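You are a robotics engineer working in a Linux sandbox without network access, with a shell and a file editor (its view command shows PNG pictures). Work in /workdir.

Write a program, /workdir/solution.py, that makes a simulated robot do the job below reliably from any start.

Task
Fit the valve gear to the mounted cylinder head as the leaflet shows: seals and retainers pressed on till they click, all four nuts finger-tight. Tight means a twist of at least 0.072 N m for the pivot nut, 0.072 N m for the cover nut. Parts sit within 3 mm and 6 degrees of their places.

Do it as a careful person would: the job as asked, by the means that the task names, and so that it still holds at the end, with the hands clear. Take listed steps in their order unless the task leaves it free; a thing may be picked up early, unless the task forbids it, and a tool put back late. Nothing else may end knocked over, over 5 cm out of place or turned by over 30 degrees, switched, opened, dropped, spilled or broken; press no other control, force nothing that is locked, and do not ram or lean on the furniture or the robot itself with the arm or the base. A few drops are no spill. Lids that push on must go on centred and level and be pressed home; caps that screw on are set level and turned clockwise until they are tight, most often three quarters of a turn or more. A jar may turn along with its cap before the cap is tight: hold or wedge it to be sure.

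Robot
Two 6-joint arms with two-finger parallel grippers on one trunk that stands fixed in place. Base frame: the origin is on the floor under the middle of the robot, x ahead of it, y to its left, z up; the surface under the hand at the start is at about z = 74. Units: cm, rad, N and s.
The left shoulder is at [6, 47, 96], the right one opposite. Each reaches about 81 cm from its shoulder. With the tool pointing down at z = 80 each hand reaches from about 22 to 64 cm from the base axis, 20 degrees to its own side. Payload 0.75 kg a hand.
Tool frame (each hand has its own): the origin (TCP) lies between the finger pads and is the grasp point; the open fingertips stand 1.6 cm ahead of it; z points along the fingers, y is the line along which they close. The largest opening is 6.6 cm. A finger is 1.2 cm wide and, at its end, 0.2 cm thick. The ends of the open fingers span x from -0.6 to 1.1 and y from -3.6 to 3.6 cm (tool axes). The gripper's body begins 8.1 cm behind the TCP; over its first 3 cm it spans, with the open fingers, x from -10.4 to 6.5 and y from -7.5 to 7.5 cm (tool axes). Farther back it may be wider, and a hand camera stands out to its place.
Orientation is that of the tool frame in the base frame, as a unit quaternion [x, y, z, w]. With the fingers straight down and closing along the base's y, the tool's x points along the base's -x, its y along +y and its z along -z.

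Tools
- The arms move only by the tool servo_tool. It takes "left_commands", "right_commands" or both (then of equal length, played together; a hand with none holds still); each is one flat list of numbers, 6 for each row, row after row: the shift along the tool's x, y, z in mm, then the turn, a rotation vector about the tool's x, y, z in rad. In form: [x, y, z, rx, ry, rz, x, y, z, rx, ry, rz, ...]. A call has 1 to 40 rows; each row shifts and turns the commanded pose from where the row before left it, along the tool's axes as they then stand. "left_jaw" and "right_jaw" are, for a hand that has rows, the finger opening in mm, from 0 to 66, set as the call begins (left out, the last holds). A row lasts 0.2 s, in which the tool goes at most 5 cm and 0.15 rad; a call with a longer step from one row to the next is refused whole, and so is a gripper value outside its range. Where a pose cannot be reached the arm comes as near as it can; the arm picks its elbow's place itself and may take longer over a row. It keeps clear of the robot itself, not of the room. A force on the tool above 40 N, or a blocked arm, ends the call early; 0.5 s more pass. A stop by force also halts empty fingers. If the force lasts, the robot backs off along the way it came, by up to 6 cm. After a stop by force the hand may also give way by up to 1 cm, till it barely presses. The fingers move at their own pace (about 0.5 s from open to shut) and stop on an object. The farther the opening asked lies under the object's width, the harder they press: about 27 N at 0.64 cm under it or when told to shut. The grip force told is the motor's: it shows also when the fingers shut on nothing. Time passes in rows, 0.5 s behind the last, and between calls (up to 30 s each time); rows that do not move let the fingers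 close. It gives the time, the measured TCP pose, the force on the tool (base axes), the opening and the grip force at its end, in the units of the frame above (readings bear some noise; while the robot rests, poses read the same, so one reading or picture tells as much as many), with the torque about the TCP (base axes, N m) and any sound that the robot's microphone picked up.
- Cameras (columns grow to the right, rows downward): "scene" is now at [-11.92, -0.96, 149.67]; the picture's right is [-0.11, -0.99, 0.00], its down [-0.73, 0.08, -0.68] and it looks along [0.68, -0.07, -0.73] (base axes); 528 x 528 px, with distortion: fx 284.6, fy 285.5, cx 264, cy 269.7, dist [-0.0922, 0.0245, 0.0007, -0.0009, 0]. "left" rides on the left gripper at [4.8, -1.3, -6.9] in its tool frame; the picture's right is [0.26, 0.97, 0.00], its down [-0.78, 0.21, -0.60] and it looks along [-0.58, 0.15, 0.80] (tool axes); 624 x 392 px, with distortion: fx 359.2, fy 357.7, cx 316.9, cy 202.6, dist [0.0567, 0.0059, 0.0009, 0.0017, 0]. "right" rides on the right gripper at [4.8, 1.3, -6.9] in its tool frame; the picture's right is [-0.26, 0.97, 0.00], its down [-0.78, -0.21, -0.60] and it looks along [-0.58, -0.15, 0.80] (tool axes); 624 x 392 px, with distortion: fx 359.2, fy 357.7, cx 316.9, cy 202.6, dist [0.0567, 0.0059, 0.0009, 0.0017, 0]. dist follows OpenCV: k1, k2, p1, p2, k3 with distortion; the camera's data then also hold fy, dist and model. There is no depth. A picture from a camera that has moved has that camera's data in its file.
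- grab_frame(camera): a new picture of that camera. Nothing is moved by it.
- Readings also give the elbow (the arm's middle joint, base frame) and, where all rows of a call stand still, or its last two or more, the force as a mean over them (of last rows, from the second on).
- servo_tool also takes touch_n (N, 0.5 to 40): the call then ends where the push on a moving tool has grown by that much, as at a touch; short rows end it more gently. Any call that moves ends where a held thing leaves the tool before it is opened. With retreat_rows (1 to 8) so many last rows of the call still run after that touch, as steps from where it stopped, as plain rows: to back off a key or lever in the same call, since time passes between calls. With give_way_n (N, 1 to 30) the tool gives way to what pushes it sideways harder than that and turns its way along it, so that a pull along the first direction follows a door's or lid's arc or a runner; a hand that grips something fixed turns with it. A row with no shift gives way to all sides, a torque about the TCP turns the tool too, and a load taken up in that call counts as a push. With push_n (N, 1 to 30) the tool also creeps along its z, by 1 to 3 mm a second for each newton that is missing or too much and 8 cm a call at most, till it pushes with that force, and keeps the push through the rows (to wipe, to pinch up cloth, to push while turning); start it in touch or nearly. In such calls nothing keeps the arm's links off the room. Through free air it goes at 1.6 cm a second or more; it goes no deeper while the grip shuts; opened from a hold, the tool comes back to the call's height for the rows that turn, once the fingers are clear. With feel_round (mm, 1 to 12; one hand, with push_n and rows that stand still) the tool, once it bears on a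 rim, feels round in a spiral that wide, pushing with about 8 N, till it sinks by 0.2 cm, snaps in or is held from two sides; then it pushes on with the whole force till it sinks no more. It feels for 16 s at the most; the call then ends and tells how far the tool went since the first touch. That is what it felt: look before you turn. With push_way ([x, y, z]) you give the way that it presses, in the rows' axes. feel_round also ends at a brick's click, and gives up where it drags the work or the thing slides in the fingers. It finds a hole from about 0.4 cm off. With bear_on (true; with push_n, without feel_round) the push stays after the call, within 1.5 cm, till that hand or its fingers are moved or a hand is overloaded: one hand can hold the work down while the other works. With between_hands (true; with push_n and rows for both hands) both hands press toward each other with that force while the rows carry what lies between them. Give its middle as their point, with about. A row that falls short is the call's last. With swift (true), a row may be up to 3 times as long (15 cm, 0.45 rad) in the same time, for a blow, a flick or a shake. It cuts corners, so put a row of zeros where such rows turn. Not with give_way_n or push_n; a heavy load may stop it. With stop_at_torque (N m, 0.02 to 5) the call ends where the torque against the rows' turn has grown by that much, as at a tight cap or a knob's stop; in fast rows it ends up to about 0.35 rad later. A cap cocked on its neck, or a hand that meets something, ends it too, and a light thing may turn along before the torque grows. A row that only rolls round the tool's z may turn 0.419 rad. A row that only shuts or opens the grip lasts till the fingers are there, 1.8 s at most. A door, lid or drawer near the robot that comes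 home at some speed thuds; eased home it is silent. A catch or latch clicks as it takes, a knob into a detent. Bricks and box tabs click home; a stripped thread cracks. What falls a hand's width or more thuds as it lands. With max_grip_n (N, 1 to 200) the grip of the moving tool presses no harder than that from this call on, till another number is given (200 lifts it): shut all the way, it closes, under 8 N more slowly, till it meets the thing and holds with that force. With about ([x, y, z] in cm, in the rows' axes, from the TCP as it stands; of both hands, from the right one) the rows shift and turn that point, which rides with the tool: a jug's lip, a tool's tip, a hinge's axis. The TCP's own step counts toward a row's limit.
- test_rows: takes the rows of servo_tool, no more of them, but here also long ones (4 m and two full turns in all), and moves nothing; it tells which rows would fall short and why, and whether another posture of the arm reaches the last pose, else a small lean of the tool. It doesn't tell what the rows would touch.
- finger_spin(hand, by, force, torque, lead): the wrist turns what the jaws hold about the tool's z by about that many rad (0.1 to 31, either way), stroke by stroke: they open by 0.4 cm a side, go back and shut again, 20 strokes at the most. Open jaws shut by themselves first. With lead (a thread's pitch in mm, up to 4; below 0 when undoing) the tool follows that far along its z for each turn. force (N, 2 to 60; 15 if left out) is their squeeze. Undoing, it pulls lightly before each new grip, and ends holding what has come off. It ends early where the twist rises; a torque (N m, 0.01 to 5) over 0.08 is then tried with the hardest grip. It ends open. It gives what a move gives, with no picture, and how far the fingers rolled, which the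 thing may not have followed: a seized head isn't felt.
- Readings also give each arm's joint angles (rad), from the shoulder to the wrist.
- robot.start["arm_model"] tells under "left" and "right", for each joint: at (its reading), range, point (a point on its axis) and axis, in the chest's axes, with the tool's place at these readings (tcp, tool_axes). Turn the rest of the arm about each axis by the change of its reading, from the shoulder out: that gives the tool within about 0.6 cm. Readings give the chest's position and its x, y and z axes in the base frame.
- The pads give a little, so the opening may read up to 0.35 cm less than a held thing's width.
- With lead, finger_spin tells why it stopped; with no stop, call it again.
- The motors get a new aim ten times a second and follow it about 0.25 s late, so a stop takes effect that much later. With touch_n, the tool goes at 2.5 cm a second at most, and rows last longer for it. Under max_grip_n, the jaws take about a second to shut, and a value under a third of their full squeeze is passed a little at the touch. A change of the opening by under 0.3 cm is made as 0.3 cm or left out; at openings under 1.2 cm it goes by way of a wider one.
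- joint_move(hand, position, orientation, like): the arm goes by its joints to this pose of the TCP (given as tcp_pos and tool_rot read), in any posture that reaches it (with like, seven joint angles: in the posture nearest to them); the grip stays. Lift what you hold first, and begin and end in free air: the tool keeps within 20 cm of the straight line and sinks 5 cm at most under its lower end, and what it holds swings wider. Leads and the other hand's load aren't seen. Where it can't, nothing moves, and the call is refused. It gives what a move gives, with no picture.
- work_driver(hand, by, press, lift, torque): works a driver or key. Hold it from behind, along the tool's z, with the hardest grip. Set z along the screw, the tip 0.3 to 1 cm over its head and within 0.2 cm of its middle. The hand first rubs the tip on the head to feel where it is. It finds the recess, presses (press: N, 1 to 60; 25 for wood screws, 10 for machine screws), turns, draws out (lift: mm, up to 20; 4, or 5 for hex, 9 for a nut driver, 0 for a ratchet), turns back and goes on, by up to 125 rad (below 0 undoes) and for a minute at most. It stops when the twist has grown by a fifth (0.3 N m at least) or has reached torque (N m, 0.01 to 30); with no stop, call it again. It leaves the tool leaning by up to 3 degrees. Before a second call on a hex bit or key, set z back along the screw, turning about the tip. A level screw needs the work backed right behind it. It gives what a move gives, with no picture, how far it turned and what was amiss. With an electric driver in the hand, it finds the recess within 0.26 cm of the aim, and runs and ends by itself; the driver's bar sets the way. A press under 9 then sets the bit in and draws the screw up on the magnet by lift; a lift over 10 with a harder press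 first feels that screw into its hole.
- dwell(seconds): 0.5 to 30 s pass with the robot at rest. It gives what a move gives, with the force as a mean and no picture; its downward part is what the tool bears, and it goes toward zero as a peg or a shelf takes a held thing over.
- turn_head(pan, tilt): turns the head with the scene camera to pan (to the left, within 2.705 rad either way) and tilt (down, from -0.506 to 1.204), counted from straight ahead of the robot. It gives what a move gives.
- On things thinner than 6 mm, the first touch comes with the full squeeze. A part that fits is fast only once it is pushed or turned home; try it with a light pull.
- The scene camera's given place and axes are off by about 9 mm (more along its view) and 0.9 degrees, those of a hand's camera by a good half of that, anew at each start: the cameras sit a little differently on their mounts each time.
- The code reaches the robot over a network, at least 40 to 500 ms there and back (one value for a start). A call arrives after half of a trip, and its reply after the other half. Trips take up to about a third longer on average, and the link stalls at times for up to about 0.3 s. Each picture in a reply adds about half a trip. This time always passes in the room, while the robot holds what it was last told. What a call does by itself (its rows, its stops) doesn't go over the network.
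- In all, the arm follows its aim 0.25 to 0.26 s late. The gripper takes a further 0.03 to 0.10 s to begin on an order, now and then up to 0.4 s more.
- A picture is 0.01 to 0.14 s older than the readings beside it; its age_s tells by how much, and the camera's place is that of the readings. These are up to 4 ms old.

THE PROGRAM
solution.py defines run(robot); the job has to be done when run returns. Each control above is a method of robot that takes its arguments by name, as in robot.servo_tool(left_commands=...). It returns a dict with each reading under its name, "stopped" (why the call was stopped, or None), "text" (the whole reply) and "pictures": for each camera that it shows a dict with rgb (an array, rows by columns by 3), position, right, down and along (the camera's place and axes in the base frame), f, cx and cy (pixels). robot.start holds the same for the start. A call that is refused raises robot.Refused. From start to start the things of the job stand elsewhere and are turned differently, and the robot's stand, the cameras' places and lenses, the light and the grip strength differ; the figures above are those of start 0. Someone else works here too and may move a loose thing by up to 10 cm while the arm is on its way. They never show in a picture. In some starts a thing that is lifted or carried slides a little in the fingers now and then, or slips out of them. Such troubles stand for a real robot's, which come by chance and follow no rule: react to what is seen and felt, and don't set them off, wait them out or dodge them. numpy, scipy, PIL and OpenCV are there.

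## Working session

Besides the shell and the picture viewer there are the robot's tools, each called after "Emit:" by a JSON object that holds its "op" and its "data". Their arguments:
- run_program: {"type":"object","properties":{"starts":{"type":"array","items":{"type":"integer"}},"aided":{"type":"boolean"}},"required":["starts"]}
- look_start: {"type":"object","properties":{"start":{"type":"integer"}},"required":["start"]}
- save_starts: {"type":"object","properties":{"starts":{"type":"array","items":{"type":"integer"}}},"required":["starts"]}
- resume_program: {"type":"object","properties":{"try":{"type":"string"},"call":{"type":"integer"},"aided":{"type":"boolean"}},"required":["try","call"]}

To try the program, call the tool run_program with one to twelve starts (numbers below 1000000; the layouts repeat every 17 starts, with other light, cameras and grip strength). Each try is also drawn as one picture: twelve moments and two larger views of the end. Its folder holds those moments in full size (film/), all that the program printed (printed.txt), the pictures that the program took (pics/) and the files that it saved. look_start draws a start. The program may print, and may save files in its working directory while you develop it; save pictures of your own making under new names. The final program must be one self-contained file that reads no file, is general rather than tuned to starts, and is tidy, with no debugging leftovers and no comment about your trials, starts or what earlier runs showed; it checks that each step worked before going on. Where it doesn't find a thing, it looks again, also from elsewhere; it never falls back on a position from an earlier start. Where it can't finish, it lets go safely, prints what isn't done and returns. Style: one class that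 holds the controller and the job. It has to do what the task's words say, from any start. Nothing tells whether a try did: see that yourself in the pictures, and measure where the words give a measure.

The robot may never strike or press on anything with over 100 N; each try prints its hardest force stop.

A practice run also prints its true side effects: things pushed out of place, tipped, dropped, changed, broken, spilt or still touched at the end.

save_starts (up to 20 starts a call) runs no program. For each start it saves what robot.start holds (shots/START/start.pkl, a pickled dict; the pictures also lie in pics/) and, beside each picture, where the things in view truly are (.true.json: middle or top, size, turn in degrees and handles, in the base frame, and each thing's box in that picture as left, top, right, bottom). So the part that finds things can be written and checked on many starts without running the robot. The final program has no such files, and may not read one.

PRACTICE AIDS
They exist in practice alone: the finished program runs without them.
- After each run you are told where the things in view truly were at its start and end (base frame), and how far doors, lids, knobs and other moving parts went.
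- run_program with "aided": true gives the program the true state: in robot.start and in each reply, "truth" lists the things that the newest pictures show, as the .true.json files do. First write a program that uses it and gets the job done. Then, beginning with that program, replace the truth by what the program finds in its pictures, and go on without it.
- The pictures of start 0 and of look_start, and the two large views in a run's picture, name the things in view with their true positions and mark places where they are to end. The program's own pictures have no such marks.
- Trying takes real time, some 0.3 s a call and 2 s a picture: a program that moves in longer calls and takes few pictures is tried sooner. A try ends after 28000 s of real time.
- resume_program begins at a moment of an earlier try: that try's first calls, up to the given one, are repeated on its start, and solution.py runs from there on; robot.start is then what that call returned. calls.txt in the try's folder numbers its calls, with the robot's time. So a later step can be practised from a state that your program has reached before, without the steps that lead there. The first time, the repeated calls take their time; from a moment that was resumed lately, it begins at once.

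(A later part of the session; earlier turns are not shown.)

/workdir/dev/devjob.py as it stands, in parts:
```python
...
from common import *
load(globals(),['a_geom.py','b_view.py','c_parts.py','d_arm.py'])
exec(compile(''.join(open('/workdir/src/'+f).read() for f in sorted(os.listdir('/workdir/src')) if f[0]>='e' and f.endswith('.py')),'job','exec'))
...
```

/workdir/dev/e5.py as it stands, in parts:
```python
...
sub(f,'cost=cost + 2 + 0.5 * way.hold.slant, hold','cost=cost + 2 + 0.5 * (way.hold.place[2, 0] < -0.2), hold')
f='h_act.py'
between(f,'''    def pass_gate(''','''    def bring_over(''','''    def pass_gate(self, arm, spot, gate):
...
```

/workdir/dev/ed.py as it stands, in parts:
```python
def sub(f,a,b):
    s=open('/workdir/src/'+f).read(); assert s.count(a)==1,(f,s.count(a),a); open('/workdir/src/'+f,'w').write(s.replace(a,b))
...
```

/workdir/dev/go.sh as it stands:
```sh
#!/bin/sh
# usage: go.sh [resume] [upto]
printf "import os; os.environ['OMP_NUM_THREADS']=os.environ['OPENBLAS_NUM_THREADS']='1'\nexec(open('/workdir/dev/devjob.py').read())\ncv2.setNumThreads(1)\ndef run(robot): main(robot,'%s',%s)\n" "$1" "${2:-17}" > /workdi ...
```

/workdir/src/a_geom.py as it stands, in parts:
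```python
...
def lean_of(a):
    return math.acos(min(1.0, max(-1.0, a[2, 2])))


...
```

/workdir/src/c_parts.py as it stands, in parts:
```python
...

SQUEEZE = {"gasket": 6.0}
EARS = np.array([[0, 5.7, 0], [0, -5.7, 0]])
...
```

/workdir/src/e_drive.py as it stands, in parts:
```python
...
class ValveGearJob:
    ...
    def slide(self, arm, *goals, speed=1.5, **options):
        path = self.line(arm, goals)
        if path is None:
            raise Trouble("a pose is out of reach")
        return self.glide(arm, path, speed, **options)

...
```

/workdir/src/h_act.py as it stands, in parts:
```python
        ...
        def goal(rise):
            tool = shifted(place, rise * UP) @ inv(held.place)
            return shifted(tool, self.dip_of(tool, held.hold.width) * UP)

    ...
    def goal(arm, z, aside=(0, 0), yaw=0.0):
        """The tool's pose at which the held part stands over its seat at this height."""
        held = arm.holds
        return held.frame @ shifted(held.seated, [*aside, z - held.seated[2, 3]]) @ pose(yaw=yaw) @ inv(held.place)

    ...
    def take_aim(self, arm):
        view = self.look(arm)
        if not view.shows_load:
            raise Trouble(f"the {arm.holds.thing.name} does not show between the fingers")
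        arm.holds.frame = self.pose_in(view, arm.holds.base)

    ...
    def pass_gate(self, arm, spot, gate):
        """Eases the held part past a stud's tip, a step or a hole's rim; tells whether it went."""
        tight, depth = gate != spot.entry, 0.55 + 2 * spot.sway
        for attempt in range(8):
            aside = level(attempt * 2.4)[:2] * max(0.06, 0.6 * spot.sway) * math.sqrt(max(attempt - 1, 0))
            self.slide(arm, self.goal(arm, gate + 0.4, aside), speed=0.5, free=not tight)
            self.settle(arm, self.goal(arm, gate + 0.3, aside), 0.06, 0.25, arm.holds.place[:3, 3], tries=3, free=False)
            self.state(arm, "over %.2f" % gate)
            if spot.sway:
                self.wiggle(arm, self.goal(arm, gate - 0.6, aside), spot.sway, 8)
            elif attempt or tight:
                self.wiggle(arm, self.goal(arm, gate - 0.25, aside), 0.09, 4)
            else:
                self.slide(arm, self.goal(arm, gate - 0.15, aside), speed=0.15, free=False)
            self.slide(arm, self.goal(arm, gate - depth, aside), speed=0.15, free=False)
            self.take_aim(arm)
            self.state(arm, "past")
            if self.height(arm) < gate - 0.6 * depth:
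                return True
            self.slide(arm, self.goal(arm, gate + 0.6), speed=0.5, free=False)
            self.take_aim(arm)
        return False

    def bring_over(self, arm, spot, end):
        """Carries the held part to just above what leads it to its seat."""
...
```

```bash
cd /workdir; cat src/g_plan.py
```

```text
    # ----------------------------------------------------------------------- planning

    def clearance(self, tool, opening, skip=None, load=None, limit=1.5):
        """How far the hand, and a (shape, pose in the hand) that it carries, keep from the things, table and trunk."""
        gap = min(limit, apply(tool, self.shell)[:, 2].min() - TABLE - 0.6, trunk_gap(tool, opening))
        hand = fingers_form(round(min(opening, 6.6), 1), True)
        for form, place in [(hand, tool)] + ([(load[0], tool @ load[1])] if load else []):
            back, middle = inv(place), apply(place, form.centre)
            low = apply(place, form.corners)[:, 2].min()
            for thing in self.things:
                if thing is not skip and norm(middle_of(thing) - middle) < form.radius + thing.form.radius + limit:
                    cloud = self.clouds[thing.name]
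                    cloud = cloud[cloud @ thing.pose[2, :3] > low - thing.pose[2, 3] - limit - 1]
                    gap = gap_to(form, apply(back @ thing.pose, cloud), gap)
        return gap

    def room(self, arm, tool, opening, limit=1.5):
        """The clearance of a hand with what it now holds."""
        held = arm.holds
        if not held:
            return self.clearance(tool, opening, limit=limit)
        low = apply(tool @ held.place, held.thing.form.corners)[:, 2].min() - TABLE
        return min(self.clearance(tool, arm.opening, held.thing, (held.thing.form, held.place), limit), low + 0.5)

    def strain(self, arm, *tools):
        """How ill a pose, and those that follow it in one motion, suit the arm; infinite out of reach."""
        worst, last = 0.0, None
        for tool in tools:
            q = self.joints_for(arm, tool)
            if (q is None or q[2] < 0.42 or q[4] < 0.2 or abs(q[5]) > 2.98
                    or (last is not None and np.abs(q - last).max() > 1.6)
                    or (tool[0, 3] < 36 and trunk_gap(forward(arm.links, q), 3) < -0.3)):
                return math.inf
            cost = (3 * (max(0.8 - q[2], 0) / 0.4) ** 2 + max(0.55 - q[4], 0) * 3 + max(abs(q[5]) - 2.8, 0) * 5
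                    + 0.3 * abs(q[3]))
            worst, last = max(worst, cost if last is None else 0.6 * cost), q
        return worst

    @staticmethod
    def holds_of(name):
        """All the ways to hold a part: the tool's pose in its frame, and the pose, maybe askew, in which it is taken."""
        holds, tilts = [], np.arange(0, 76 if name == "rod" else 51, 5) * DEG
        for (x, y, z, heading, width, cost), tilt, over in itertools.product(grips_of(name), tilts, (0, 1)):
            z = z if name == "gasket" else max(z, 0.56 * math.sin(tilt) + (0.2 if name == "cover nut" else 0.1))
            slant = abs(tilt - 30 * DEG) if over else tilt + 30 * DEG
            for skew in np.array([0, -15, 15, -30, 30] if x and PERIOD[name] > math.pi else [0]) * DEG:
                holds.append(Record(place=hand_pose([x, y, z], heading, tilt, over), width=width,
                                    take=hand_pose([x, y, z], heading + skew, tilt, over),
                                    kind=(x, y, heading, over, round(tilt / (20 * DEG))),
                                    span=width / math.cos(skew) + 2.2 * abs(math.tan(skew)), slant=(slant / (30 * DEG)) ** 2,
                                    cost=cost + tilt + 4 * max(tilt - 35 * DEG, 0) + 7 * abs(skew)))
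        return holds

    @staticmethod
    def turns_of(place, period):
        """The poses in which a thing of this symmetry looks as it does at the place."""
        step = period or 10 * DEG
        return [place @ pose(yaw=step * k) for k in range(round(2 * math.pi / step))]

    @staticmethod
    def dip_of(tool, opening):
        """By how much a pose has to be raised to keep the fingertips off the table."""
        return max(TABLE + 0.04 - apply(tool, fingers_form(round(opening, 1)).corners)[:, 2].min(), 0.0)

    @staticmethod
    def rise_of(thing):
        """How far a thing has to be lifted to come free."""
        if thing.seat:
            return max(TABLE + thing.seat.entry + 1.0 - thing.pose[2, 3], 1.8)
        return 3.4 if thing.base else 1.8

    def stand_off(self, arm, tool, skip):
        """A pose behind and above a grasp from which the camera sees the thing, or None."""
        for back, up in ((5, 2), (4, 4), (6, 0.5), (2, 6), (3, 1.5), (1.5, 3.5)):
            place = shifted(tool, up * UP - back * tool[:3, 2])
            _, down, along = apply(inv(place @ arm.mount), apply(tool, [0, 0, 1.6]))
            if abs(down) < 0.44 * along and self.strain(arm, tool, place) < math.inf and all(
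                    self.clearance(blend(shifted(tool, 1.2 * UP), place, share), 2.5 + share, skip) > 0.4 for share in (1, 0.5)):
                return place
        return None

    def reach_cost(self, arm, thing, place, grip, width, least=0.14):
        """The cost of taking or leaving a thing at this place, with the tool at the pose grip in its frame."""
        dip = self.dip_of(place @ grip, width)
        tool, things, gap = shifted(place @ grip, dip * UP), self.things, 1.5
        for up in (0, 1.2):
            gap = self.clearance(shifted(tool, up * UP), width + 0.9, thing, limit=gap)
            if gap < least or dip > 0.4:
                return math.inf
        self.things = [Record(**{**vars(thing), "pose": place})]
        own = self.clearance(tool, width + 0.7, limit=0.3)
        self.things = things
        if own < least - 0.02 or self.stand_off(arm, tool, thing) is None:
            return math.inf
        return 1.5 * max(1.2 - gap, 0) ** 2 + 3 * (0.3 - own) + 12 * dip

    def depth_for(self, place, grip, width, spot, thing=None):
        """How low the hand can take a part toward its seat, and the hand's least clearance on the way."""
        lowest, least, z, step = math.inf, 0.6, spot.entry + 1, 0.6
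        while step > 0.1 and lowest > spot.leave:
            gap = self.clearance(shifted(place, (z - spot.place[2, 3]) * UP) @ grip, width + 0.4, thing, limit=0.6)
            if gap >= 0.14:
                lowest, least = z, min(least, gap)
            elif lowest == math.inf:
                break
            else:
                step /= 2
            z = max(lowest - step, spot.leave)
        return lowest, least

    def seat_cost(self, hold, place, spot, thing):
        lowest, least = self.depth_for(place, hold.place, hold.width, spot, thing)
        if lowest > max(min(spot.entry - 1.2, spot.gates[-1] - 0.4), spot.leave + 0.01):
            return math.inf
        for angle in (20, 40, 60) if "nut" in spot.name else ():
            turned = place @ pose(UP * (spot.leave - spot.place[2, 3]), -angle * DEG) @ hold.place
            least = min(least, self.clearance(turned, hold.width + 0.8, thing, limit=0.6))
        return 0.6 * (lowest - spot.leave) + 2 * (0.6 - least) if least >= 0.14 else math.inf

    def choices(self, arm, grip, places, moves=(), rise=0.0):
        """Rows of (strain, pose), best first, for the places that the arm reaches, also after moves or a rise."""
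        tools = np.array([move @ grip for move in (np.eye(4), *moves)])
        rows = [(self.strain(arm, *(place @ tools), *[shifted(place @ grip, rise * UP)] * bool(rise)), place) for place in places]
        return sorted([row for row in rows if row[0] < math.inf], key=lambda row: row[0])

    @staticmethod
    def cheapest(rows, extra):
        """The row of (cost, choice) that is best once a further, slowly reckoned cost is added."""
        best = (math.inf, None)
        for cost, choice in rows:
            if cost >= best[0] - 0.05:
                break
            best = min(best, (cost + extra(choice), choice), key=lambda row: row[0])
        return best

    @staticmethod
    def ranked(ways, rough, exact, count):
        """The best rows of (exact cost, way); a way's rough cost is no higher and quick to reckon."""
        rows = []
        for way in sorted(ways, key=rough):
            if rough(way) == math.inf or (len(rows) >= count and rough(way) > rows[count - 1][0]):
                break
            rows = sorted(rows + [(exact(way), way)], key=lambda row: row[0])
        return [row for row in rows[:count] if row[0] < math.inf]

    def ways_for(self, thing):
        """For each arm and hold, the poses of the thing in which the arm reaches it."""
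        starts = self.turns_of(thing.pose, PERIOD[thing.name])
        if has_toppled(thing):
            starts += [start @ pose(2 * thing.form.centre, axes=turn([math.pi, 0, 0])) for start in starts]
        ways = [Record(arm=arm, hold=hold, take=None, taking=self.choices(arm, hold.take, starts, rise=self.rise_of(thing)))
                for arm in self.arms for hold in self.holds_of(thing.name)]
        for way in ways:
            way.hold.cost += 1.5 * self.shunned[way.arm.name, way.hold.kind]
            way.rough_take = way.taking[0][0] + way.hold.cost if way.taking else math.inf
        return ways

    def take_cost(self, thing, way):
        way.take = way.take or self.cheapest(way.taking,
                                             lambda at: self.reach_cost(way.arm, thing, at, way.hold.take, way.hold.span))
        return way.take[0] + way.hold.cost

    def takers(self, thing, ways, count):
        return self.ranked(ways, lambda way: way.rough_take, lambda way: self.take_cost(thing, way), count)

    def blindness(self, arm, hold):
        """A cost for a hold of the gasket in which the camera sees neither ear, or little beside the held bar."""
        view = Record(**{**vars(arm.view), "pose": hold.place @ arm.mount, "held": [(fingers_form(0.6), inv(arm.mount))]})
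        points = self.forms["gasket"].points[::6]
        beside = np.abs(apply(inv(hold.place), points[sees(view, points, margin=0.2)])[:, 1])
        return 2.0 * (not sees(view, EARS, margin=0.2).any()) + 4.0 * (np.sum(beside > 3) < 4)

    def plan_carry(self, thing, spot):
        """How to take a thing on toward its seat: straight there, or first to a better place or stance."""
        if has_toppled(thing) and thing.name != "rod":
            return self.plan_righting(thing)
        ends, ways = self.turns_of(self.head.pose @ spot.place, spot.period), self.ways_for(thing)
        if not self.takers(thing, ways, 1):
            return None
        turns = [pose(UP, -angle * DEG) for angle in (30, 60) if "nut" in thing.name]
        fine = 0.1 if thing.name in ("cover", "pivot nut", "cover nut") else 0.6
        for way in ways:
            way.fit, way.fitting = None, self.choices(way.arm, way.hold.place, ends, turns, spot.entry + 1.3 - spot.place[2, 3])
            way.blind = self.blindness(way.arm, way.hold) if thing.name == "gasket" else fine * way.hold.slant
            way.rough_fit = way.fitting[0][0] + way.blind if way.fitting else math.inf

        def fit_cost(way):
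            way.fit = way.fit or self.cheapest(way.fitting, lambda at: self.seat_cost(way.hold, at, spot, thing))
            return way.fit[0] + way.blind

        plan = None
        for cost, way in self.ranked(ways, lambda w: w.rough_take + w.rough_fit,
                                     lambda w: self.take_cost(thing, w) + fit_cost(w), 1):
            plan = Record(cost=cost, arm=way.arm, hold=way.hold, start=way.take[1], end=way.fit[1], final=True)
        if plan and (plan.cost < 4.5 or thing.name == "gasket"):
            return plan
        sides = [[way for way in ways if way.arm is arm] for arm in self.arms]
        takers = [row for side in sides for row in self.takers(thing, side, 10)]
        fitters = [row for side in sides * bool(takers)
                   for row in self.ranked(side, lambda w: w.rough_fit + w.hold.cost, lambda w: fit_cost(w) + w.hold.cost, 7)]
        return self.plan_stop(thing, takers, fitters, plan) if fitters else plan

    def plan_stop(self, thing, takers, fitters, plan):
        """Improves on a plan, if it can, by setting the thing down where a better hold can take it over."""
        rows = []
        for turns in self.free_poses(thing):
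            legs = [sorted([(cost + strain, (way, at)) for cost, way in ways
                            for strain, at in self.choices(way.arm, way.hold.place, turns)[:3]], key=lambda leg: leg[0])
                    for ways in (takers, fitters)]
            if all(legs):
                rows.append((legs[0][0][0] + legs[1][0][0] + 2.5, legs))
        for rough, legs in sorted(rows, key=lambda row: row[0])[:80]:
            if plan and rough > plan.cost - 0.3:
                break
            best = [self.cheapest(side[:6], lambda leg: self.reach_cost(leg[0].arm, thing, leg[1], leg[0].hold.place,
                                                                        leg[0].hold.width)) for side in legs]
            cost = best[0][0] + best[1][0] + 2.5
            if cost < (plan.cost if plan else math.inf):
                way, end = best[0][1]
                plan = Record(cost=cost, arm=way.arm, hold=way.hold, start=way.take[1], end=end, final=False)
        return plan

    def footprints(self, thing):
        """Points on the bench that other things stand on or over."""
        points = np.vstack([apply(other.pose, self.clouds[other.name][::5]) for other in self.things if other is not thing])
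        return points * [1, 1, 0] + (TABLE + 0.1) * UP

    def free_places(self, thing, count):
        """The roomiest places of the bench for a thing, not far from the middle of the arms' reach."""
        taken, rows, chosen = self.footprints(thing), [], []
        radius = np.linalg.norm(thing.form.corners[:, :2], axis=1).max()
        for x, y in itertools.product(np.arange(radius - 23, 10, 1.5), np.arange(radius - 38, 38 - radius, 2)):
            place = apply(self.head.pose, [x, y, 0]) * [1, 1, 0] + TABLE * UP
            room = np.linalg.norm(taken - place, axis=1).min() - 0.75 * radius
            if room > 0.8 and max(-x, abs(y) - 5) > 9 + 0.7 * radius:
                rows.append((min(room, 4.0) - 0.08 * abs(place[1]) - 0.1 * abs(place[0] - 37), place))
        for _, place in sorted(rows, key=lambda row: -row[0]):
            if len(chosen) < count and all(norm(place - other) > 4 for other in chosen):
                chosen.append(place)
        return chosen

    def free_holes(self):
        """The stand's empty holes, as seats."""
        return [seat("rod", stand, 0, y, 0.4, [3.0], 0.6, 0.2) for stand in self.things if stand.name == "stand"
                for y in (2, -2) if not any(rod.base is stand and rod.offset[1, 3] * y > 0 for rod in self.things)]

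    def free_poses(self, thing):
        """Ways to leave a thing for a while, each as the poses in which it looks the same."""
        yaws = np.arange(0, PERIOD[thing.name] or 1e-3, 15 * DEG)
        if thing.name == "rod":
            poses = [hole.base.pose @ hole.place for hole in self.free_holes()]
        elif thing.name == "gasket":
            poses = [sticks.pose @ pose(0.8 * UP, yaw) for sticks in self.things if sticks.name == "sticks" for yaw in yaws]
        else:
            taken = self.footprints(thing)
            poses = [pose(place, yaw) for place in self.free_places(thing, 11) for yaw in yaws]
            poses = [place for place in poses if gap_to(thing.form, apply(inv(place), taken), 1.0) > 0.8]
        return [self.turns_of(place, PERIOD[thing.name] or 20 * DEG) for place in poses]

    def plan_righting(self, thing):
        """How to pinch a toppled part so that the hand can then turn it upright, or nearly."""
        rows, places = [], self.free_places(thing, 5)
        for arm, (point, line, width), side, tilt, over in itertools.product(
                self.arms, pinches_of(thing.name), (1, -1), np.array([10, 20, 30, 35, 40, 45]) * DEG, (0, 1)):
            across = thing.pose[:3, :3] @ line
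            axes = tool_axes(bearing(across) + side * math.pi / 2, tilt, over)
            tool = pose(apply(thing.pose, point) - 1.1 * axes[:, 2], axes=axes)
            tool = shifted(tool, self.dip_of(tool, width) * UP)
            grip, kind = inv(thing.pose) @ tool, (round(yaw_of(tool @ pose(axes=about_y(math.pi)))), over)
            left = max(self.slant_in_hand(thing, grip)[0] - 55 * DEG, 0)
            if abs(across[2]) < 0.25:
                cost = self.strain(arm, tool, shifted(tool, 1.8 * UP)) + tilt + 1.5 * self.shunned[arm.name, kind]
                hold = Record(place=grip, take=grip, width=width, span=width, kind=kind)
                rows.append((cost + (left / (30 * DEG)) ** 2, Record(arm=arm, hold=hold, start=thing.pose, end=None,
                                                                     final=False, left=left)))

        def further(plan):
            cost = self.reach_cost(plan.arm, thing, thing.pose, plan.hold.place, plan.hold.width)
            if cost < math.inf:
                cost += self.plan_release(plan.arm, thing, plan.hold.place, plan.hold.width, places)[0]
            return cost - (plan.left / (30 * DEG)) ** 2

        cost, plan = self.cheapest(sorted(rows, key=lambda row: row[0]), further)
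        return plan and Record(**vars(plan), cost=cost)

    @staticmethod
    def slant_in_hand(thing, grip):
        """By what angle, and about which of the tool's axes, a held part leans when the fingers point down."""
        top = grip[2, :3] * (-np.sign(grip[2, 2]) if thing.name in TWO_ENDED else 1)
        return math.acos(np.clip(-top[2], -1, 1)), unit(np.cross(-UP, top))

    def plan_release(self, arm, thing, grip, width, places):
        """The cost and the tool's pose for letting a part go low over the bench, as upright as the hand can hold it."""
        (slant, axis), rows = self.slant_in_hand(thing, grip), []
        for tilt in np.unique(np.minimum(np.arange(30, 66, 5) * DEG, slant)):
            tool = pose(axes=tool_axes(0, 0, 0) @ turn(-axis * tilt))
            part = apply(tool @ inv(grip), thing.form.corners)
            low = min(part[:, 2].min(), apply(tool, fingers_form(round(width + 1.2, 1)).corners)[:, 2].min(),
                      apply(tool, self.shell)[:, 2].min() - 1.0) - 0.15
            tool, fall = shifted(tool, [*-part.mean(0)[:2], -low]), part[:, 2].min() - low
            for place, yaw in itertools.product(places * bool(fall < 1.3), np.arange(0, 360, 20) * DEG):
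                at = pose(place, yaw) @ tool
                cost = self.strain(arm, at, shifted(at, -2.5 * at[:3, 2]), shifted(at, 2 * UP))
                cost += 0.3 * max(self.head.pose[0, 3] - 13 - place[0], 0)
                rows.append((cost + ((slant - tilt) / (30 * DEG)) ** 2 + 0.5 * fall, at))

        def crowding(at):
            gap = self.clearance(at, width + 1.2, thing, (thing.form, inv(grip)), 0.5)
            return 0.0 if gap >= 0.5 else math.inf

        return self.cheapest(sorted(rows, key=lambda row: row[0]), crowding)

    def within_reach(self, thing, spot, place):
        """Whether, when its turn comes, a hand can take a part from this place, and from a little beside it too."""
        things, earlier = self.things, self.seats[:self.seats.index(spot)]
        gone = {other.name for other in earlier} - {spot.name}
        self.things = [other for other in things if other is not thing and (other.seat or other.name not in gone)]
        self.things += [self.new_thing(other.name, self.head.pose @ other.place) for other in earlier if not other.part]
        fine = all(self.plan_carry(self.new_thing(thing.name, shifted(place, 0.5 * way)), spot)
                   for way in (level(bearing((self.head.pose - place)[:2, 3])), level(0)))
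        self.things = things
        return fine

    def pushers(self):
        """What can push a part: shut fingers, a rod in the hand, or one that is first taken from the stand."""
        out, foot = [], pose(0.25 * UP)
        for arm in self.arms:
            if arm.holds:
                load = (arm.holds.thing.form, arm.holds.place)
                out.append(Record(arm=arm, grip=foot @ inv(arm.holds.place), load=load, rod=None, cost=0.0))
            else:
                out += [Record(arm=arm, grip=hand_pose((0.2 + 0.56 * math.sin(tilt)) * UP, 0, tilt, over), load=None,
                               rod=None, cost=tilt + 0.5 * (1 - over))
                        for tilt in np.arange(0, 51, 10) * DEG for over in (0, 1)]
        for rod in [rod for rod in self.loose("rod") if rod.base and not any(arm.holds for arm in self.arms)]:
            out += [Record(arm=way.arm, grip=foot @ way.hold.place, load=(rod.form, inv(way.hold.place)), rod=rod,
                           cost=cost + 2 + 0.5 * (way.hold.place[2, 0] < -0.2), hold=way.hold, start=way.take[1])
                    for cost, way in self.takers(rod, self.ways_for(rod), 44)]
        return out

    def plan_push(self, thing, pushers, way, length):
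        """The cost and the means for pushing a part so far along this way."""
        middle = middle_of(thing) * [1, 1, 0] + TABLE * UP
        points = apply(thing.pose, self.clouds[thing.name]) - middle
        behind = 1.4 - (points @ way)[np.abs(points @ np.cross(way, UP)) < 0.6].min()
        shift, rows = (length + 1.0) * way, []
        for pusher, place in itertools.product(pushers, self.turns_of(pose(middle - behind * way), 15 * DEG)):
            tool = place @ pusher.grip
            cost = self.strain(pusher.arm, tool, shifted(tool, shift), shifted(tool, 3.5 * UP))
            rows.append((pusher.cost + cost, Record(**vars(pusher), place=place, shift=shift)))

        def crowding(push):
            gap = 1.0
            for share, up in ((0, 0), (1, 0), (0.5, 0), (0, 2)):
                tool = shifted(push.place @ push.grip, share * shift + up * UP)
                gap = self.clearance(tool, 0.6 if push.load else 0, thing if share else push.rod, push.load, gap)
                if gap < 0.3:
                    return math.inf
            return (5 + 20 * self.shunned[push.arm.name, "push"]) * (1 - gap) ** 2

        return self.cheapest(sorted(rows, key=lambda row: row[0]), crowding)

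    def plan_shove(self, thing, spot):
        """The next push on the shortest free way to a place where a hand can take the part, or None."""
        others = np.vstack([apply(other.pose, self.clouds[other.name]) for other in self.things if other is not thing])
        pushers, ways = self.pushers(), [level(yaw_of(self.head.pose) + k * math.pi / 8) for k in range(16)]

        def gap(shift):
            return gap_to(thing.form, apply(inv(shifted(thing.pose, shift)), others), 0.6)

        least, front, best = gap(0 * UP) - 0.1, self.head.pose[0, 3] - 23 + thing.form.radius, (math.inf, None)
        for distance in np.arange(1.5, 16, 1.5):
            ways = [way for way in ways if gap(distance * way) > least and middle_of(thing)[0] + distance * way[0] > front]
            for way in ways:
                if 1.5 * distance + 1 < best[0] and self.within_reach(thing, spot, shifted(thing.pose, distance * way)):
                    cost, push = self.plan_push(thing, pushers, way, min(distance + 0.5, 3.5))
                    self.note("  shove option", distance, round(bearing(way) / DEG), cost)
                    best = min(best, (cost + 1.5 * distance, push), key=lambda row: row[0])
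                    ways = [other for other in ways if other is not way]
        return best[1]

    def plan_press(self, spot):
        """The arm and the tool's axes for pressing a part home; a way that was tried before counts as worse."""
        rows = []
        for arm, heading, tilt, over in itertools.product(self.arms, np.arange(0, 360, 15), np.arange(0, 41, 5), (0, 1)):
            axes = tool_axes(heading * DEG, tilt * DEG, over)
            tools = [pressing_pose(spot, self.head.pose, axes, z) for z in (spot.place[2, 3], spot.entry + 1.2)]
            turning = norm(step_between(self.tool(arm), tools[0])[3:])
            cost = self.strain(arm, *tools) + 2 * tilt * DEG + 0.2 * turning + 0.5 * arm.parked
            rows.append((cost + 0.6 * self.shunned[arm.name, heading // 60], (arm, heading, tools[0])))

        def crowding(choice):
            room = self.clearance(choice[2], PRESSED[spot.name][1] + 0.6, spot.part, limit=0.4)
            return 6 * (0.4 - room) if room > 0.1 else math.inf

        _, choice = self.cheapest(sorted(rows, key=lambda row: row[0]), crowding)
        if choice is None:
            raise Trouble(f"no hand can press the {spot.name}")
        self.shunned[choice[0].name, choice[1] // 60] += 1
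        self.note("PRESS", choice[0].name, choice[1], 180 - lean_of(choice[2]) / DEG, _)
        return choice[0], choice[2][:3, :3]

    def plan_strokes(self, spot, width):
        """The arm, the hand's tilt and the range of headings for turning a nut on its stud."""
        best = (math.inf, None)
        for arm, tilt, over in itertools.product(self.arms, np.arange(0, 51, 5) * DEG, (0, 1)):
            headings = bearing(self.head.pose[:3, 3] - arm.links.shoulder) + np.arange(120, -121, -10) * DEG
            tools = [stroke_pose(spot, self.head.pose, spot.place[2, 3], heading, tilt, over) for heading in headings]
            costs = np.array([max(self.strain(arm, shifted(tool, up * UP)) for up in (0, 1)) for tool in tools])
            if np.sum(costs < math.inf) < 7 or tilt + costs.min() > best[0]:
                continue
            for k in np.flatnonzero(costs < math.inf):
                room = self.clearance(tools[k], width + 0.9, spot.part, limit=0.5)
                costs[k] += 8 * (0.5 - room) if room > 0 else math.inf
            for steps, extra in ((12, 0.0), (6, 1.0)):
                for k in range(len(headings) - steps):
                    cost = costs[k:k + steps + 1].max() + extra + tilt + 0.5 * over
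                    if cost < best[0] and self.line(arm, tools[k:k + steps + 1], tools[k]):
                        best = (cost, Record(arm=arm, tilt=tilt, over=over, first=headings[k], last=headings[k + steps]))
        if best[1] is None:
            raise Trouble(f"no hand can turn the {spot.name}")
        return best[1]

    def travel(self, arm, goal, opening=None):
        """Takes the hand to a pose through free air, over whatever stands between."""
        for other in self.arms:
            if other is not arm and not other.parked:
                self.park(other)
        end = None if goal is None else self.joints_near(arm, goal)
        if end is None:
            raise Trouble("a pose is out of reach")
        self.swing(arm, end, opening)

    def swing(self, arm, end, opening=None):
        held, width = arm.holds, max(arm.opening, opening or 0)

        def gap(q):
            return min(self.room(arm, self.tool(arm, q), width, 2.0), trunk_gap(forward(arm.links, q), width) + 0.5)

        def raised(q, height):
            tool = self.tool(arm, q)
            rise = max(height - tool[2, 3], 0) / norm((tool[:3, 3] - arm.links.shoulder)[:2])
            return q - [0, min(rise, 0.5), 0, 0, -0.5 * min(rise, 0.5, arm.links.limits[4, 1] - 0.1 - q[4]), 0]

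        far = norm(self.tool(arm, end)[:3, 3] - self.tool(arm)[:3, 3]) > 8 or np.abs(end - arm.q).max() > 0.5
        hang = held.thing.form.radius if held else 0
        needs, best = (gap(arm.q), gap(end)), (-math.inf, None)
        for height in TABLE + np.array([9 + hang if far else 0, 13, 17, 21, 25, 30, 35]):
            path = [arm.q, raised(arm.q, height), raised(end, height), end]
            counts = [int(np.abs(b - a).max() / 0.03) + 1 for a, b in zip(path, path[1:])]
            samples = np.vstack([np.linspace(a, b, n + 1)[1:] for a, b, n in zip(path, path[1:], counts)])
            worst = math.inf
            for q in samples[np.random.default_rng(0).permutation(len(samples))]:
                need = min(1.5, *(0.7 * have + 12 * np.abs(q - at).max() for have, at in zip(needs, (arm.q, end))))
                worst = min(worst, gap(q) - need)
                if worst < min(best[0], 0):
                    break
            best = max(best, (worst, samples), key=lambda row: row[0])
            if worst >= 0:
                break
        if not arm.synced and needs[0] > 1.9:
            self.sync(arm)
        self.glide(arm, best[1], 4.0 if far else 2.0, opening=opening)

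    def park(self, arm):
        self.swing(arm, self.joints_for(arm, pose([27, 44 * arm.side, 108], axes=tool_axes(0, 0, 0))))
        arm.parked = True
```

```bash
cd /workdir; cat src/i_find.py; cat dev/ed.py
```

```text
    # ------------------------------------------------------------------------- finding

    def spot_in_scene(self, view, name, places, spread, reach):
        """The best fit of a big thing in the scene camera's picture, from these first guesses."""
        form, fits = self.forms[name], []
        for start in sweep(view, form, places, reach, keep=12):
            foot = on_plane(view, project(view, apply(start, form.centre)), TABLE + form.centre[2])
            guess = pose(foot - about_z(yaw_of(start)) @ form.centre, yaw_of(start))
            fits.append(fit(view, form, guess, spread, reach=5))
        return max(fits, key=lambda f: f.score * min(f.length, 100))

    def find_head(self):
        """Finds the cylinder head, and the leaflet behind it, with the scene camera."""
        for pan, tilt, yaws in ((None, None, 20), (0, 0.85, 60), (0.35, 0.9, 180), (-0.35, 0.9, 180)):
            if pan is not None:
                self.call("turn_head", pan=pan, tilt=tilt)
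            view = view_of(self.robot.grab_frame(camera="scene")["pictures"]["scene"], upright=False)
            places = [pose([x, y, TABLE], yaw * DEG) for x in (36, 48, 60) for y in range(-36, 37, 12)
                      for yaw in range(-yaws, yaws + 1, 20)]
            found = self.spot_in_scene(view, "head", places, [1.5, 1.5, 1.0, 0.02, 0.02, 0.2], 26)
            if found.score > 0.6:
                break
        else:
            raise Trouble("the cylinder head is not in sight")
        place = pose([*found.pose[:2, 3], TABLE], yaw_of(found.pose))
        view.pose = place @ inv(found.pose) @ view.pose
        places = [place @ pose([x, y, 0], yaw * DEG) for x in (22, 30) for y in (-12, 0, 12) for yaw in range(-20, 21, 4)]
        board = self.spot_in_scene(view, "leaflet", places, [2.0, 2.0, 0.3, 0.01, 0.01, 0.1], 24)
        self.head = self.new_thing("head", place)
        self.seats = assembly(self.head)
        self.things = [self.head] + [self.new_thing("leaflet", board.pose)] * (board.score > 0.55)
        self.note("head", place[:2, 3], found.score, "leaflet", board.pose[:2, 3], board.score)

    def learn_arm(self, arm):
        """Looks at the head from several sides, to find the camera's mount and what the arm's readings miss."""
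        middle, views = apply(self.head.pose, 9 * UP), []
        radial = bearing(middle - arm.links.shoulder)
        for distance, swerve, tilt, over, opening in ((34, 0, 10, 0, 6.6), (26, -0.5, 38, 1, 4.5), (22, 0.6, 35, 1, 6.6),
                                                      (24, 0.5, 15, 0, 6.6), (24, -0.4, 20, 0, 3.5), (28, 0.9, 30, 1, 5.5),
                                                      (28, 0.2, 25, 0, 2.5)):
            goals = [self.aim_at(arm, middle, distance + more * (1 - over) / 2, radial + swerve * arm.side,
                                 (tilt + more) * DEG, over) for more in range(0, 40, 4)]
            goal = next((goal for goal in goals if self.strain(arm, goal) < 3), None)
            if goal is not None:
                self.travel(arm, goal, opening)
                views.append(self.look(arm))
            if len(views) >= 4 and self.find_mount(arm, views):
                break
        else:
            raise Trouble(f"the {arm.name} camera does not show the fingers")
        for least in (0.6, 0.5):
            views = [view for view in views if not self.sight(view, self.head, least)]
        if not any(s.arm is arm for s in self.sightings):
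            raise Trouble(f"the {arm.name} camera does not show the head")

    def coverage(self, view):
        """How well a view shows each spot of the table."""
        spots = self.table.reshape(-1, 3)
        tall = [(thing.form, thing.pose) for thing in self.things if thing.name in ("head", "cover", "stand", "leaflet")]
        clear = cv2.erode(sees(view, spots, margin=0.1).reshape(self.table.shape[:2]).astype(np.uint8), np.ones((3, 3)))
        seen = clear.ravel() > 0
        seen[seen] = sees(Record(**{**vars(view), "held": []}), spots[seen], tall)
        return seen * np.clip((42 - np.linalg.norm(spots - view.pose[:3, 3], axis=1)) / 12, 0, 1)

    def list_lookouts(self):
        """Lays a grid over the table and lists the poses from which the hands can overlook it."""
        self.table = apply(self.head.pose, [[(x, y, 0.5) for y in range(-40, 41, 2)] for x in range(-26, 19, 2)])
        self.lookouts = []
        for arm in self.arms:
            view = Record(**{**vars(arm.view), "held": [(fingers_form(6.6), inv(arm.mount))]})
            for point, swerve, (tilt, over) in itertools.product(self.table[2::4, 2::4].reshape(-1, 3), (-0.8, 0, 0.8),
                                                                 ((35, 1), (50, 1), (0, 0))):
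                tool = self.aim_at(arm, point, 29, bearing(point - arm.links.shoulder) + swerve, tilt * DEG, over)
                if self.strain(arm, tool) < 2 and tool[0, 3] > 20 and self.clearance(tool, 6.6, limit=3.0) >= 3.0:
                    view.pose = tool @ arm.mount
                    self.lookouts.append(Record(arm=arm, tool=tool, shows=self.coverage(view), used=0))

    def explore(self, interest, enough, looks):
        """Looks, so many times at most, where there is most of interest left to see, till that is enough."""
        for _ in range(looks):
            if enough(interest):
                break
            self.lookouts.sort(key=lambda out: -out.shows @ interest * 0.4 ** out.used * (1 - 0.35 * out.arm.parked))
            lookout = next(out for out in self.lookouts if self.room(out.arm, out.tool, 6.6) >= 1.5)
            lookout.used += 1
            self.travel(lookout.arm, lookout.tool, None if lookout.arm.holds else 6.6)
            view = self.look(lookout.arm)
            for thing in self.scan(view):
                if self.wanted()[thing.name]:
                    self.examine(thing)
            interest = interest * (1 - 0.85 * self.coverage(view))
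            self.note("explored", lookout.arm.name, interest.sum(), dict(self.wanted()))

    def read_colours(self, view):
        """Adds to a view its tints, and the pixels in which the bench, or what lies on it, can be seen."""
        view.open = view.valid & ~np.any([mask_of(view, form, view.pose @ place, 0.08) for form, place in view.held], 0)
        for thing in self.things:
            if thing.name in ("head", "leaflet", "stand") or thing.base:
                view.open &= ~mask_of(view, thing.form, thing.pose, 0.3)
        spots = np.round(project(view, self.table[3:-2].reshape(-1, 3))).astype(int)
        spots = spots[np.all((spots >= 0) & (spots < view.size), 1)]
        spots = spots[view.open[spots[:, 1], spots[:, 0]]]
        samples = view.smooth[spots[:, 1], spots[:, 0]]
        for room in (2.5, 1.0):
            green, blue, _ = hues_of(samples, view.arm.bench)
            wooden = (np.abs(green) < 0.06 * room) & (np.abs(blue) < 0.15 * room)
            if wooden.sum() >= 15:
                view.arm.bench = np.median(samples[wooden], 0)
        view.tints = tints_of(view, view.arm.bench)

    def proposals(self, view, name, free):
        """The places on the bench round which there is enough of a thing's tint."""
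        form, (tint, share, _) = self.forms[name], LOOKS[name]
        gap = 0.08 + form.radius / 14
        grid = apply(self.head.pose, np.stack(np.meshgrid(np.arange(-27, 19, gap), np.arange(-44, 44, gap), form.centre[2]), -1)[:, :, 0])
        pixels = project(view, grid).astype(np.float32)
        density = cv2.remap((view.tints[tint] & free).astype(np.float32), pixels[..., 0], pixels[..., 1], cv2.INTER_LINEAR)
        density = cv2.GaussianBlur(density, (0, 0), 0.6 * form.radius / gap)
        least = share * (0.06 if name in ("gasket", "sticks", "rod") else 0.2)
        peaks = np.argwhere((density == cv2.dilate(density, np.ones((11, 11)))) & (density > least))
        peaks = peaks[np.argsort(-density[peaks[:, 0], peaks[:, 1]])[:8]]
        return [grid[row, column] * [1, 1, 0] + TABLE * UP for row, column in peaks]

    def judge(self, view, name, found, free):
        """Adds to a fit how sure it is: enough of the thing shows, it has its tints, and the bench lies round it."""
        form, (tint, share, _), usual = self.forms[name], LOOKS[name], usual_score(name, found.pose)
        whole, corners = mask_of(view, form, found.pose, -0.04), project(view, apply(found.pose, form.corners))
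        inner, ring = whole & free, swell(whole, 6) & ~swell(whole, 3) & free
        shown = np.all((corners > 0) & (corners < view.size), 1).mean() * inner.sum() / (whole.sum() + 1)
        tinted = view.tints[tint][inner].sum() / (inner.sum() + 1) / share
        alone = view.tints["bench"][ring].sum() / (ring.sum() + 1)
        found.name, found.mask, found.shown, found.tinted, found.alone = name, inner, shown, tinted, alone
        found.sure = found.score / usual * min(tinted, 1) * min(alone / 0.65, 1) * min(shown / 0.5, 0.6 + 0.4 * shown)
        if lean_of(found.pose) > 1:
            found.sure *= min(alone / 0.8, 1) * min(shown / 0.85, 1)
        for index, tint in MARKS.get(name, ()):
            mark = mask_of(view, shape(form.solids[index:index + 1]), found.pose, -0.04) & free
            found.sure *= min(0.75 + 0.8 * view.tints[tint][mark].sum() / (mark.sum() + 10), 1)
        return found

    def detect(self, view, name, stance, point, free, others):
        """The best fit of a thing that lies in this stance near a point of the bench, with how sure it is."""
        form, height = self.forms[name], apply(stance, self.forms[name].centre)[2]
        period = PERIOD[name] if abs(stance[2, 2]) > 0.99 else 2 * math.pi
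        places = [pose(point, yaw) @ stance for yaw in np.arange(0, period or 0.1, min(15 * DEG, 1.0 / form.radius))]
        reach = (0.4 + 0.5 * form.radius) * view.f / norm(point - view.pose[:3, 3])
        spread = np.maximum(self.new_thing(name, stance, 1.0).spread, [0, 0, 0.25, 0.015, 0.015, 0])
        best = Record(name=name, sure=0.0)
        for start in sweep(view, form, places, reach, others, keep=2 + len(places) // 6):
            middle = on_plane(view, project(view, apply(start, form.centre)), TABLE + height)
            guess = pose(middle - height * UP, yaw_of(start @ inv(stance))) @ stance
            found = fit(view, form, guess, spread, others, reach=5, tries=12)
            found.rest = pose([*apply(found.pose, form.centre)[:2], TABLE], yaw_of(found.pose @ inv(stance))) @ stance
            best = max(best, self.judge(view, name, found, free), key=lambda f: f.sure)
        return best

    def detect_all(self, view, names):
        """The things of these kinds that a view shows on the bench."""
        self.read_colours(view)
        hull = cv2.convexHull(np.argwhere(~swell(~(view.tints["bench"] & view.open), 4))[:, ::-1].astype(np.int32))
        if hull is None:
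            return []
        free = view.open & (cv2.fillConvexPoly(np.zeros(view.open.shape, np.uint8), hull, 1) > 0)
        others, finds, unknown = [(self.head.form, self.head.pose)], [], self.unknown_in(view) if self.dropped else None
        for group in (BIG, SMALL):
            trials = [(name, stance, free & unknown if lean_of(stance) > 1 else free) for name in group if name in names
                      for stance in stances_of(name, self.forms[name], name in self.dropped and self.wanted()[name] > 0)]
            rivals = [self.detect(view, name, stance, point, pixels, others) for name, stance, pixels in trials
                      for point in self.proposals(view, name, pixels)]
            for found in sorted(rivals, key=lambda f: -f.sure - 0.1 * (f.name in ("plate", "rocker"))):
                if found.sure > 0.55 and (found.mask & free).sum() > 0.6 * found.mask.sum():
                    free = free & ~swell(found.mask, 2)
                    others.append((self.forms[found.name], found.pose))
                    finds.append(found)
        return finds

    def unknown_in(self, view):
        """The pixels that show neither a finger nor any known thing."""
        fingers = shape(fingers_form(round(view.opening, 1), True).solids[:-4], 3.0)
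        masks = [mask_of(view, thing.form, thing.pose, 0.8 if thing.base or thing.name == "leaflet" else 0.15)
                 for thing in self.things if thing.sure > SURE]
        return view.open & ~np.any([*masks, mask_of(view, fingers, self.tool(view.arm, view.q), 0.2)], 0)

    def cup_shows(self, view, place):
        """How well a rocker's brass cap and the steel collar under it show where this pose puts them."""
        form, agree = self.forms["rocker"], []
        for solids, brass in (((1, 4), True), ((5,), False)):
            points = apply(place, cloud_of(shape([form.solids[k] for k in solids]), 0.12))
            u, v = np.round(project(view, points[sees(view, points, [(form, place)])])).astype(int).T
            agree += list(view.tints["brass"][v, u] == brass)
        return np.mean([0.5, *agree])

    def weigh_stances(self, view, thing):
        """The best fit of a part in each way that it can lie, with the weight that a view gives to it."""
        self.read_colours(view)
        name, others, middle = thing.name, self.blockers(view, thing), middle_of(thing) * [1, 1, 0] + TABLE * UP
        free = self.unknown_in(view)
        points = [middle] + [point for point in self.proposals(view, name, free) if norm(point - middle) < 2.0][:1]
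        finds = [max((self.detect(view, name, stance, point, free, others) for point in points), key=lambda f: f.sure)
                 for stance in stances_of(name, thing.form, True)]
        region = swell(np.any([found.mask for found in finds if found.sure] + [~free & free], 0), 2) & free
        for found in finds:
            found.weight = found.sure and found.sure * explained(view, outline(view, thing.form, found.pose, others), region)
            if name == "rocker" and found.sure:
                found.weight *= 0.4 + self.cup_shows(view, found.pose)
        return finds

    def examine(self, thing):
        """Looks from two sides at what may be a toppled part, and notes it as it lies."""
        if any(name == thing.name and norm(point - middle_of(thing)) < 2.0 for name, point in self.barren):
            return
        rounds = []
        for arm, tool in self.side_views(thing)[:2]:
            self.travel(arm, tool, 6.6)
            view = self.look(arm)
            self.sight(view, self.head, 0.55)
            rounds.append(self.weigh_stances(view, thing))
        best, sure = (0.0, thing), max([found.sure for finds in rounds for found in finds], default=thing.sure)
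        for finds in zip(*rounds):
            middles = [apply(found.rest, thing.form.centre) for found in finds if found.sure] or [0.0]
            weight = sum(f.weight for f in finds) / (1 + 2 * max(norm(middles[0] - middles[-1]) - 0.5, 0) ** 2)
            best = max(best, (weight, max(finds, key=lambda f: f.sure)), key=lambda row: row[0])
        self.note("   examined", thing.name, middle_of(thing), *[np.array([(f.sure, f.weight) for f in finds]).ravel() for finds in zip(*rounds)], sure, lean_of(best[1].rest) / DEG, self.true_near(thing.name, thing.pose))
        if sure > SURE - 0.08:
            self.admit(self.new_thing(thing.name, best[1].rest, 0.5, max(sure, SURE + 0.03)))
        else:
            self.barren.append((thing.name, middle_of(thing)))

    def strays(self):
        """The things that lie on the bench by themselves."""
        return [thing for thing in self.things if thing.name in LOOKS and not thing.seat and not thing.base]

    def loose(self, name):
        return [thing for thing in self.things if thing.name == name and not thing.seat and thing.sure > SURE]

    def needed(self):
        return collections.Counter(spot.name for spot in self.seats if not spot.part)

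    def wanted(self):
        """How many parts of each kind are still to be found."""
        held = collections.Counter(arm.holds.thing.name for arm in self.arms if arm.holds)
        return self.needed() - held - collections.Counter({name: len(self.loose(name)) for name in self.needed()})

    def clash(self, first, second):
        """Whether two things cannot both be where they are believed to be."""
        apart = norm((middle_of(first) - middle_of(second))[:2])
        if first.name == second.name and (first.name in BIG or apart < 1.1):
            return True
        return ({first.name, second.name} != {"gasket", "sticks"}
                and gap_to(first.form, apply(inv(first.pose) @ second.pose, self.clouds[second.name])) < -0.05)

    def admit(self, new):
        """Adds a thing to the list, unless a surer one is in its way."""
        rivals = [thing for thing in self.strays() if self.clash(new, thing)]
        if all(new.sure > rival.sure for rival in rivals):
            for rival in rivals:
                self.forget(rival)
            self.things.append(self.new_thing("stand", new.pose, 0.7) if new.name == "rack" and new.sure > SURE else new)

    def scan(self, view):
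        """Brings the list of things on the bench up to date with a view; returns the finds that need a closer look."""
        self.sight(view, self.head, 0.55)
        names, rods, doubtful = [*self.needed(), "sticks"], self.wanted()["rod"], []
        if rods and not any(thing.name == "stand" for thing in self.things):
            names, self.forms["rack"] = names + ["rack"], stand_form((2, -2)[:rods])
        finds = [self.new_thing(found.name, found.rest, 0.7, found.sure) for found in self.detect_all(view, names)]
        self.note("   finds", [(t.name, round(float(t.sure), 2), round(lean_of(t.pose) / DEG)) for t in finds])
        for thing in self.strays():
            points = apply(thing.pose, thing.form.corners)
            plain = sees(view, points, self.blockers(view, thing), 0.3).all() and norm(points[0] - view.pose[:3, 3]) < 38
            found = any(new.name == thing.name and norm(middle_of(new) - middle_of(thing)) < 1.2 for new in finds)
            if plain and not found and not has_toppled(thing):
                thing.sure *= 0.7
                if thing.sure < 0.5:
                    self.forget(thing)
        for new in finds:
            if new.name not in self.dropped or new.name not in TOPPLED:
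                self.admit(new)
            elif new.sure > SURE - 0.07 and not any(self.clash(new, thing) for thing in self.loose(new.name)):
                doubtful.append(new)
        self.find_rods(view)
        return doubtful

    def find_rods(self, view):
        """Notes the rods that a view shows in the stand."""
        for hole in self.free_holes():
            place = hole.base.pose @ hole.place
            found = fit(view, self.forms["rod"], place, [0.2, 0.2, 0.2, 0.02, 0.02, 0.001], [(self.forms["stand"], hole.base.pose)])
            if self.wanted()["rod"]:
                self.note("   rod in stand", found.score, found.length)
                if found.score > 0.5 and found.length > 12:
                    self.leave_on(hole, hole.place)

    def survey(self):
        spots = self.table[..., 0].size
        self.explore(np.ones(spots), lambda interest: not self.wanted() and interest.sum() < 0.2 * spots, 22)

    def look_for_lost(self):
        """Looks round the place where something was lost, till all parts are accounted for."""
        if self.lost_at is not None:
            interest = np.exp(-np.sum((self.table - self.lost_at)[..., :2] ** 2, -1).ravel() / 150) + 0.02
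            self.lost_at = None
            self.explore(interest, lambda _: not self.wanted(), 6)

    def seek(self, name):
        """Makes sure that a loose part of this kind is known, if need be by looking all over the bench."""
        self.look_for_lost()
        self.explore(np.ones(self.table[..., 0].size), lambda _: self.loose(name), 14)
        if not self.loose(name):
            self.dropped.add(name)
            raise Trouble(f"the {name} is nowhere to be seen")

    def get_ready(self):
        for arm in self.arms:
            self.sync(arm, arm.q)
        for arm in self.arms:
            self.park(arm)
        self.find_head()
        for arm in self.arms:
            self.learn_arm(arm)
        self.list_lookouts()
def sub(f,a,b):
    s=open('/workdir/src/'+f).read(); assert s.count(a)==1,(f,s.count(a),a); open('/workdir/src/'+f,'w').write(s.replace(a,b))
def between(f,a,b,new):
    """replace from the start of a up to (not including) b"""
    s=open('/workdir/src/'+f).read(); assert s.count(a)==1,(f,s.count(a),a); i=s.index(a); j=s.index(b,i+1) if b else len(s); open('/workdir/src/'+f,'w').write(s[:i]+new+s[j:])
```

```bash
cd /workdir; python3 - <<'E'
import sys; sys.path.insert(0,'/workdir/dev')
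from ed import *
sub('h_act.py','''            elif attempt or tight:
                self.wiggle''','''            elif (attempt or tight) and spot.name != "gasket":
                self.wiggle''')
sub('h_act.py','''            self.slide(arm, self.goal(arm, gate + 0.6), speed=0.5, free=False)
            self.take_aim(arm)
        return False''','''            self.slide(arm, self.goal(arm, gate + 0.6), speed=0.5, free=False)
            self.take_aim(arm)
            if spot.name == "gasket" and lean_of(arm.holds.place @ arm.holds.hold.place) > 12 * DEG:
                break
        return False''')
sub('c_parts.py','SQUEEZE = {"gasket": 6.0}','SQUEEZE = {"gasket": 15.0}')
E
dev/go.sh 028_start51/ck_13.pkl 14; sed -i 's/^def run/TASK=task_peck\ndef run/' solution.py; cat solution.py
```

```text
import os; os.environ['OMP_NUM_THREADS']=os.environ['OPENBLAS_NUM_THREADS']='1'
exec(open('/workdir/dev/devjob.py').read())
cv2.setNumThreads(1)
TASK=task_peck
def run(robot): main(robot,'028_start51/ck_13.pkl',14)
```

Emit:
{"op": "resume_program", "data": {"try": "028_start51", "call": 696, "aided": true}}

```text
start 51: the program ran to its end; ended at 1563 s after 44 calls; force stops 0; side effects: vg gasket is still touched; picture: runs/038_start51/film.png
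truly, at the start (base frame, cm): valve spring middle [29.8, 29.0, 75.5], turned 35.0 degrees; push rod middle [35.5, 21.0, 79.8], turned -90.0 degrees; rocker arm middle [25.1, -30.4, 74.5], turned 128.0 degrees; valve spring middle [39.3, -17.7, 75.5], turned -2.0 degrees; push rod middle [35.5, 17.0, 79.8], turned -90.0 degrees; rocker arm middle [32.1, -10.5, 74.5], turned -69.0 degrees; guide plate middle [33.0, -32.7, 74.8], turned 180.0 degrees; cork gasket middle [47.6, -26.9, 74.6], turned -92.0 degrees; rocker cover middle [45.6, 18.9, 77.5], turned 89.0 degrees; stem seal middle [36.9, 26.8, 74.4], turned 13.0 degrees; spring retainer middle [30.5, 2.7, 74.4], turned -173.0 degrees; spring retainer middle [24.7, -36.7, 74.4], turned -62.0 degrees; pivot nut middle [51.6, 8.1, 74.6], turned 44.0 degrees; pivot nut middle [30.3, 20.6, 74.6], turned -176.0 degrees; cover nut middle [55.9, -16.1, 74.5], turned -88.0 degrees; cover nut middle [40.4, 7.4, 74.5], turned 50.0 degrees
truly, at the end (base frame, cm): valve spring middle [42.8, -0.8, 83.9], turned -141.0 degrees; push rod middle [47.9, -0.8, 81.0], turned 12.0 degrees; rocker arm middle [45.5, -5.1, 86.7], turned -90.0 degrees; valve spring middle [42.8, -5.2, 83.9], turned 165.0 degrees; push rod middle [47.9, -5.2, 81.0], turned -51.0 degrees; rocker arm middle [45.5, -0.7, 86.7], turned -90.0 degrees; guide plate middle [46.6, -3.0, 84.2], turned -91.0 degrees; cork gasket middle [44.6, -3.4, 90.1], turned -90.0 degrees; rocker cover middle [45.6, 18.9, 77.5], turned 89.0 degrees; spring retainer middle [42.8, -5.2, 85.6], turned 137.0 degrees; pivot nut middle [45.5, -5.2, 87.7], turned -107.0 degrees; pivot nut middle [45.5, -0.8, 87.6], turned 93.0 degrees; cover nut middle [40.4, 7.4, 74.5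], turned 50.0 degrees; valve gear leaflet middle [71.3, 3.8, 87.3], turned -93.0 degrees; steel plate middle [32.5, 50.0, 74.9], turned -90.0 degrees; bronze bush middle [33.5, 40.0, 74.6], turned -90.0 degrees
```

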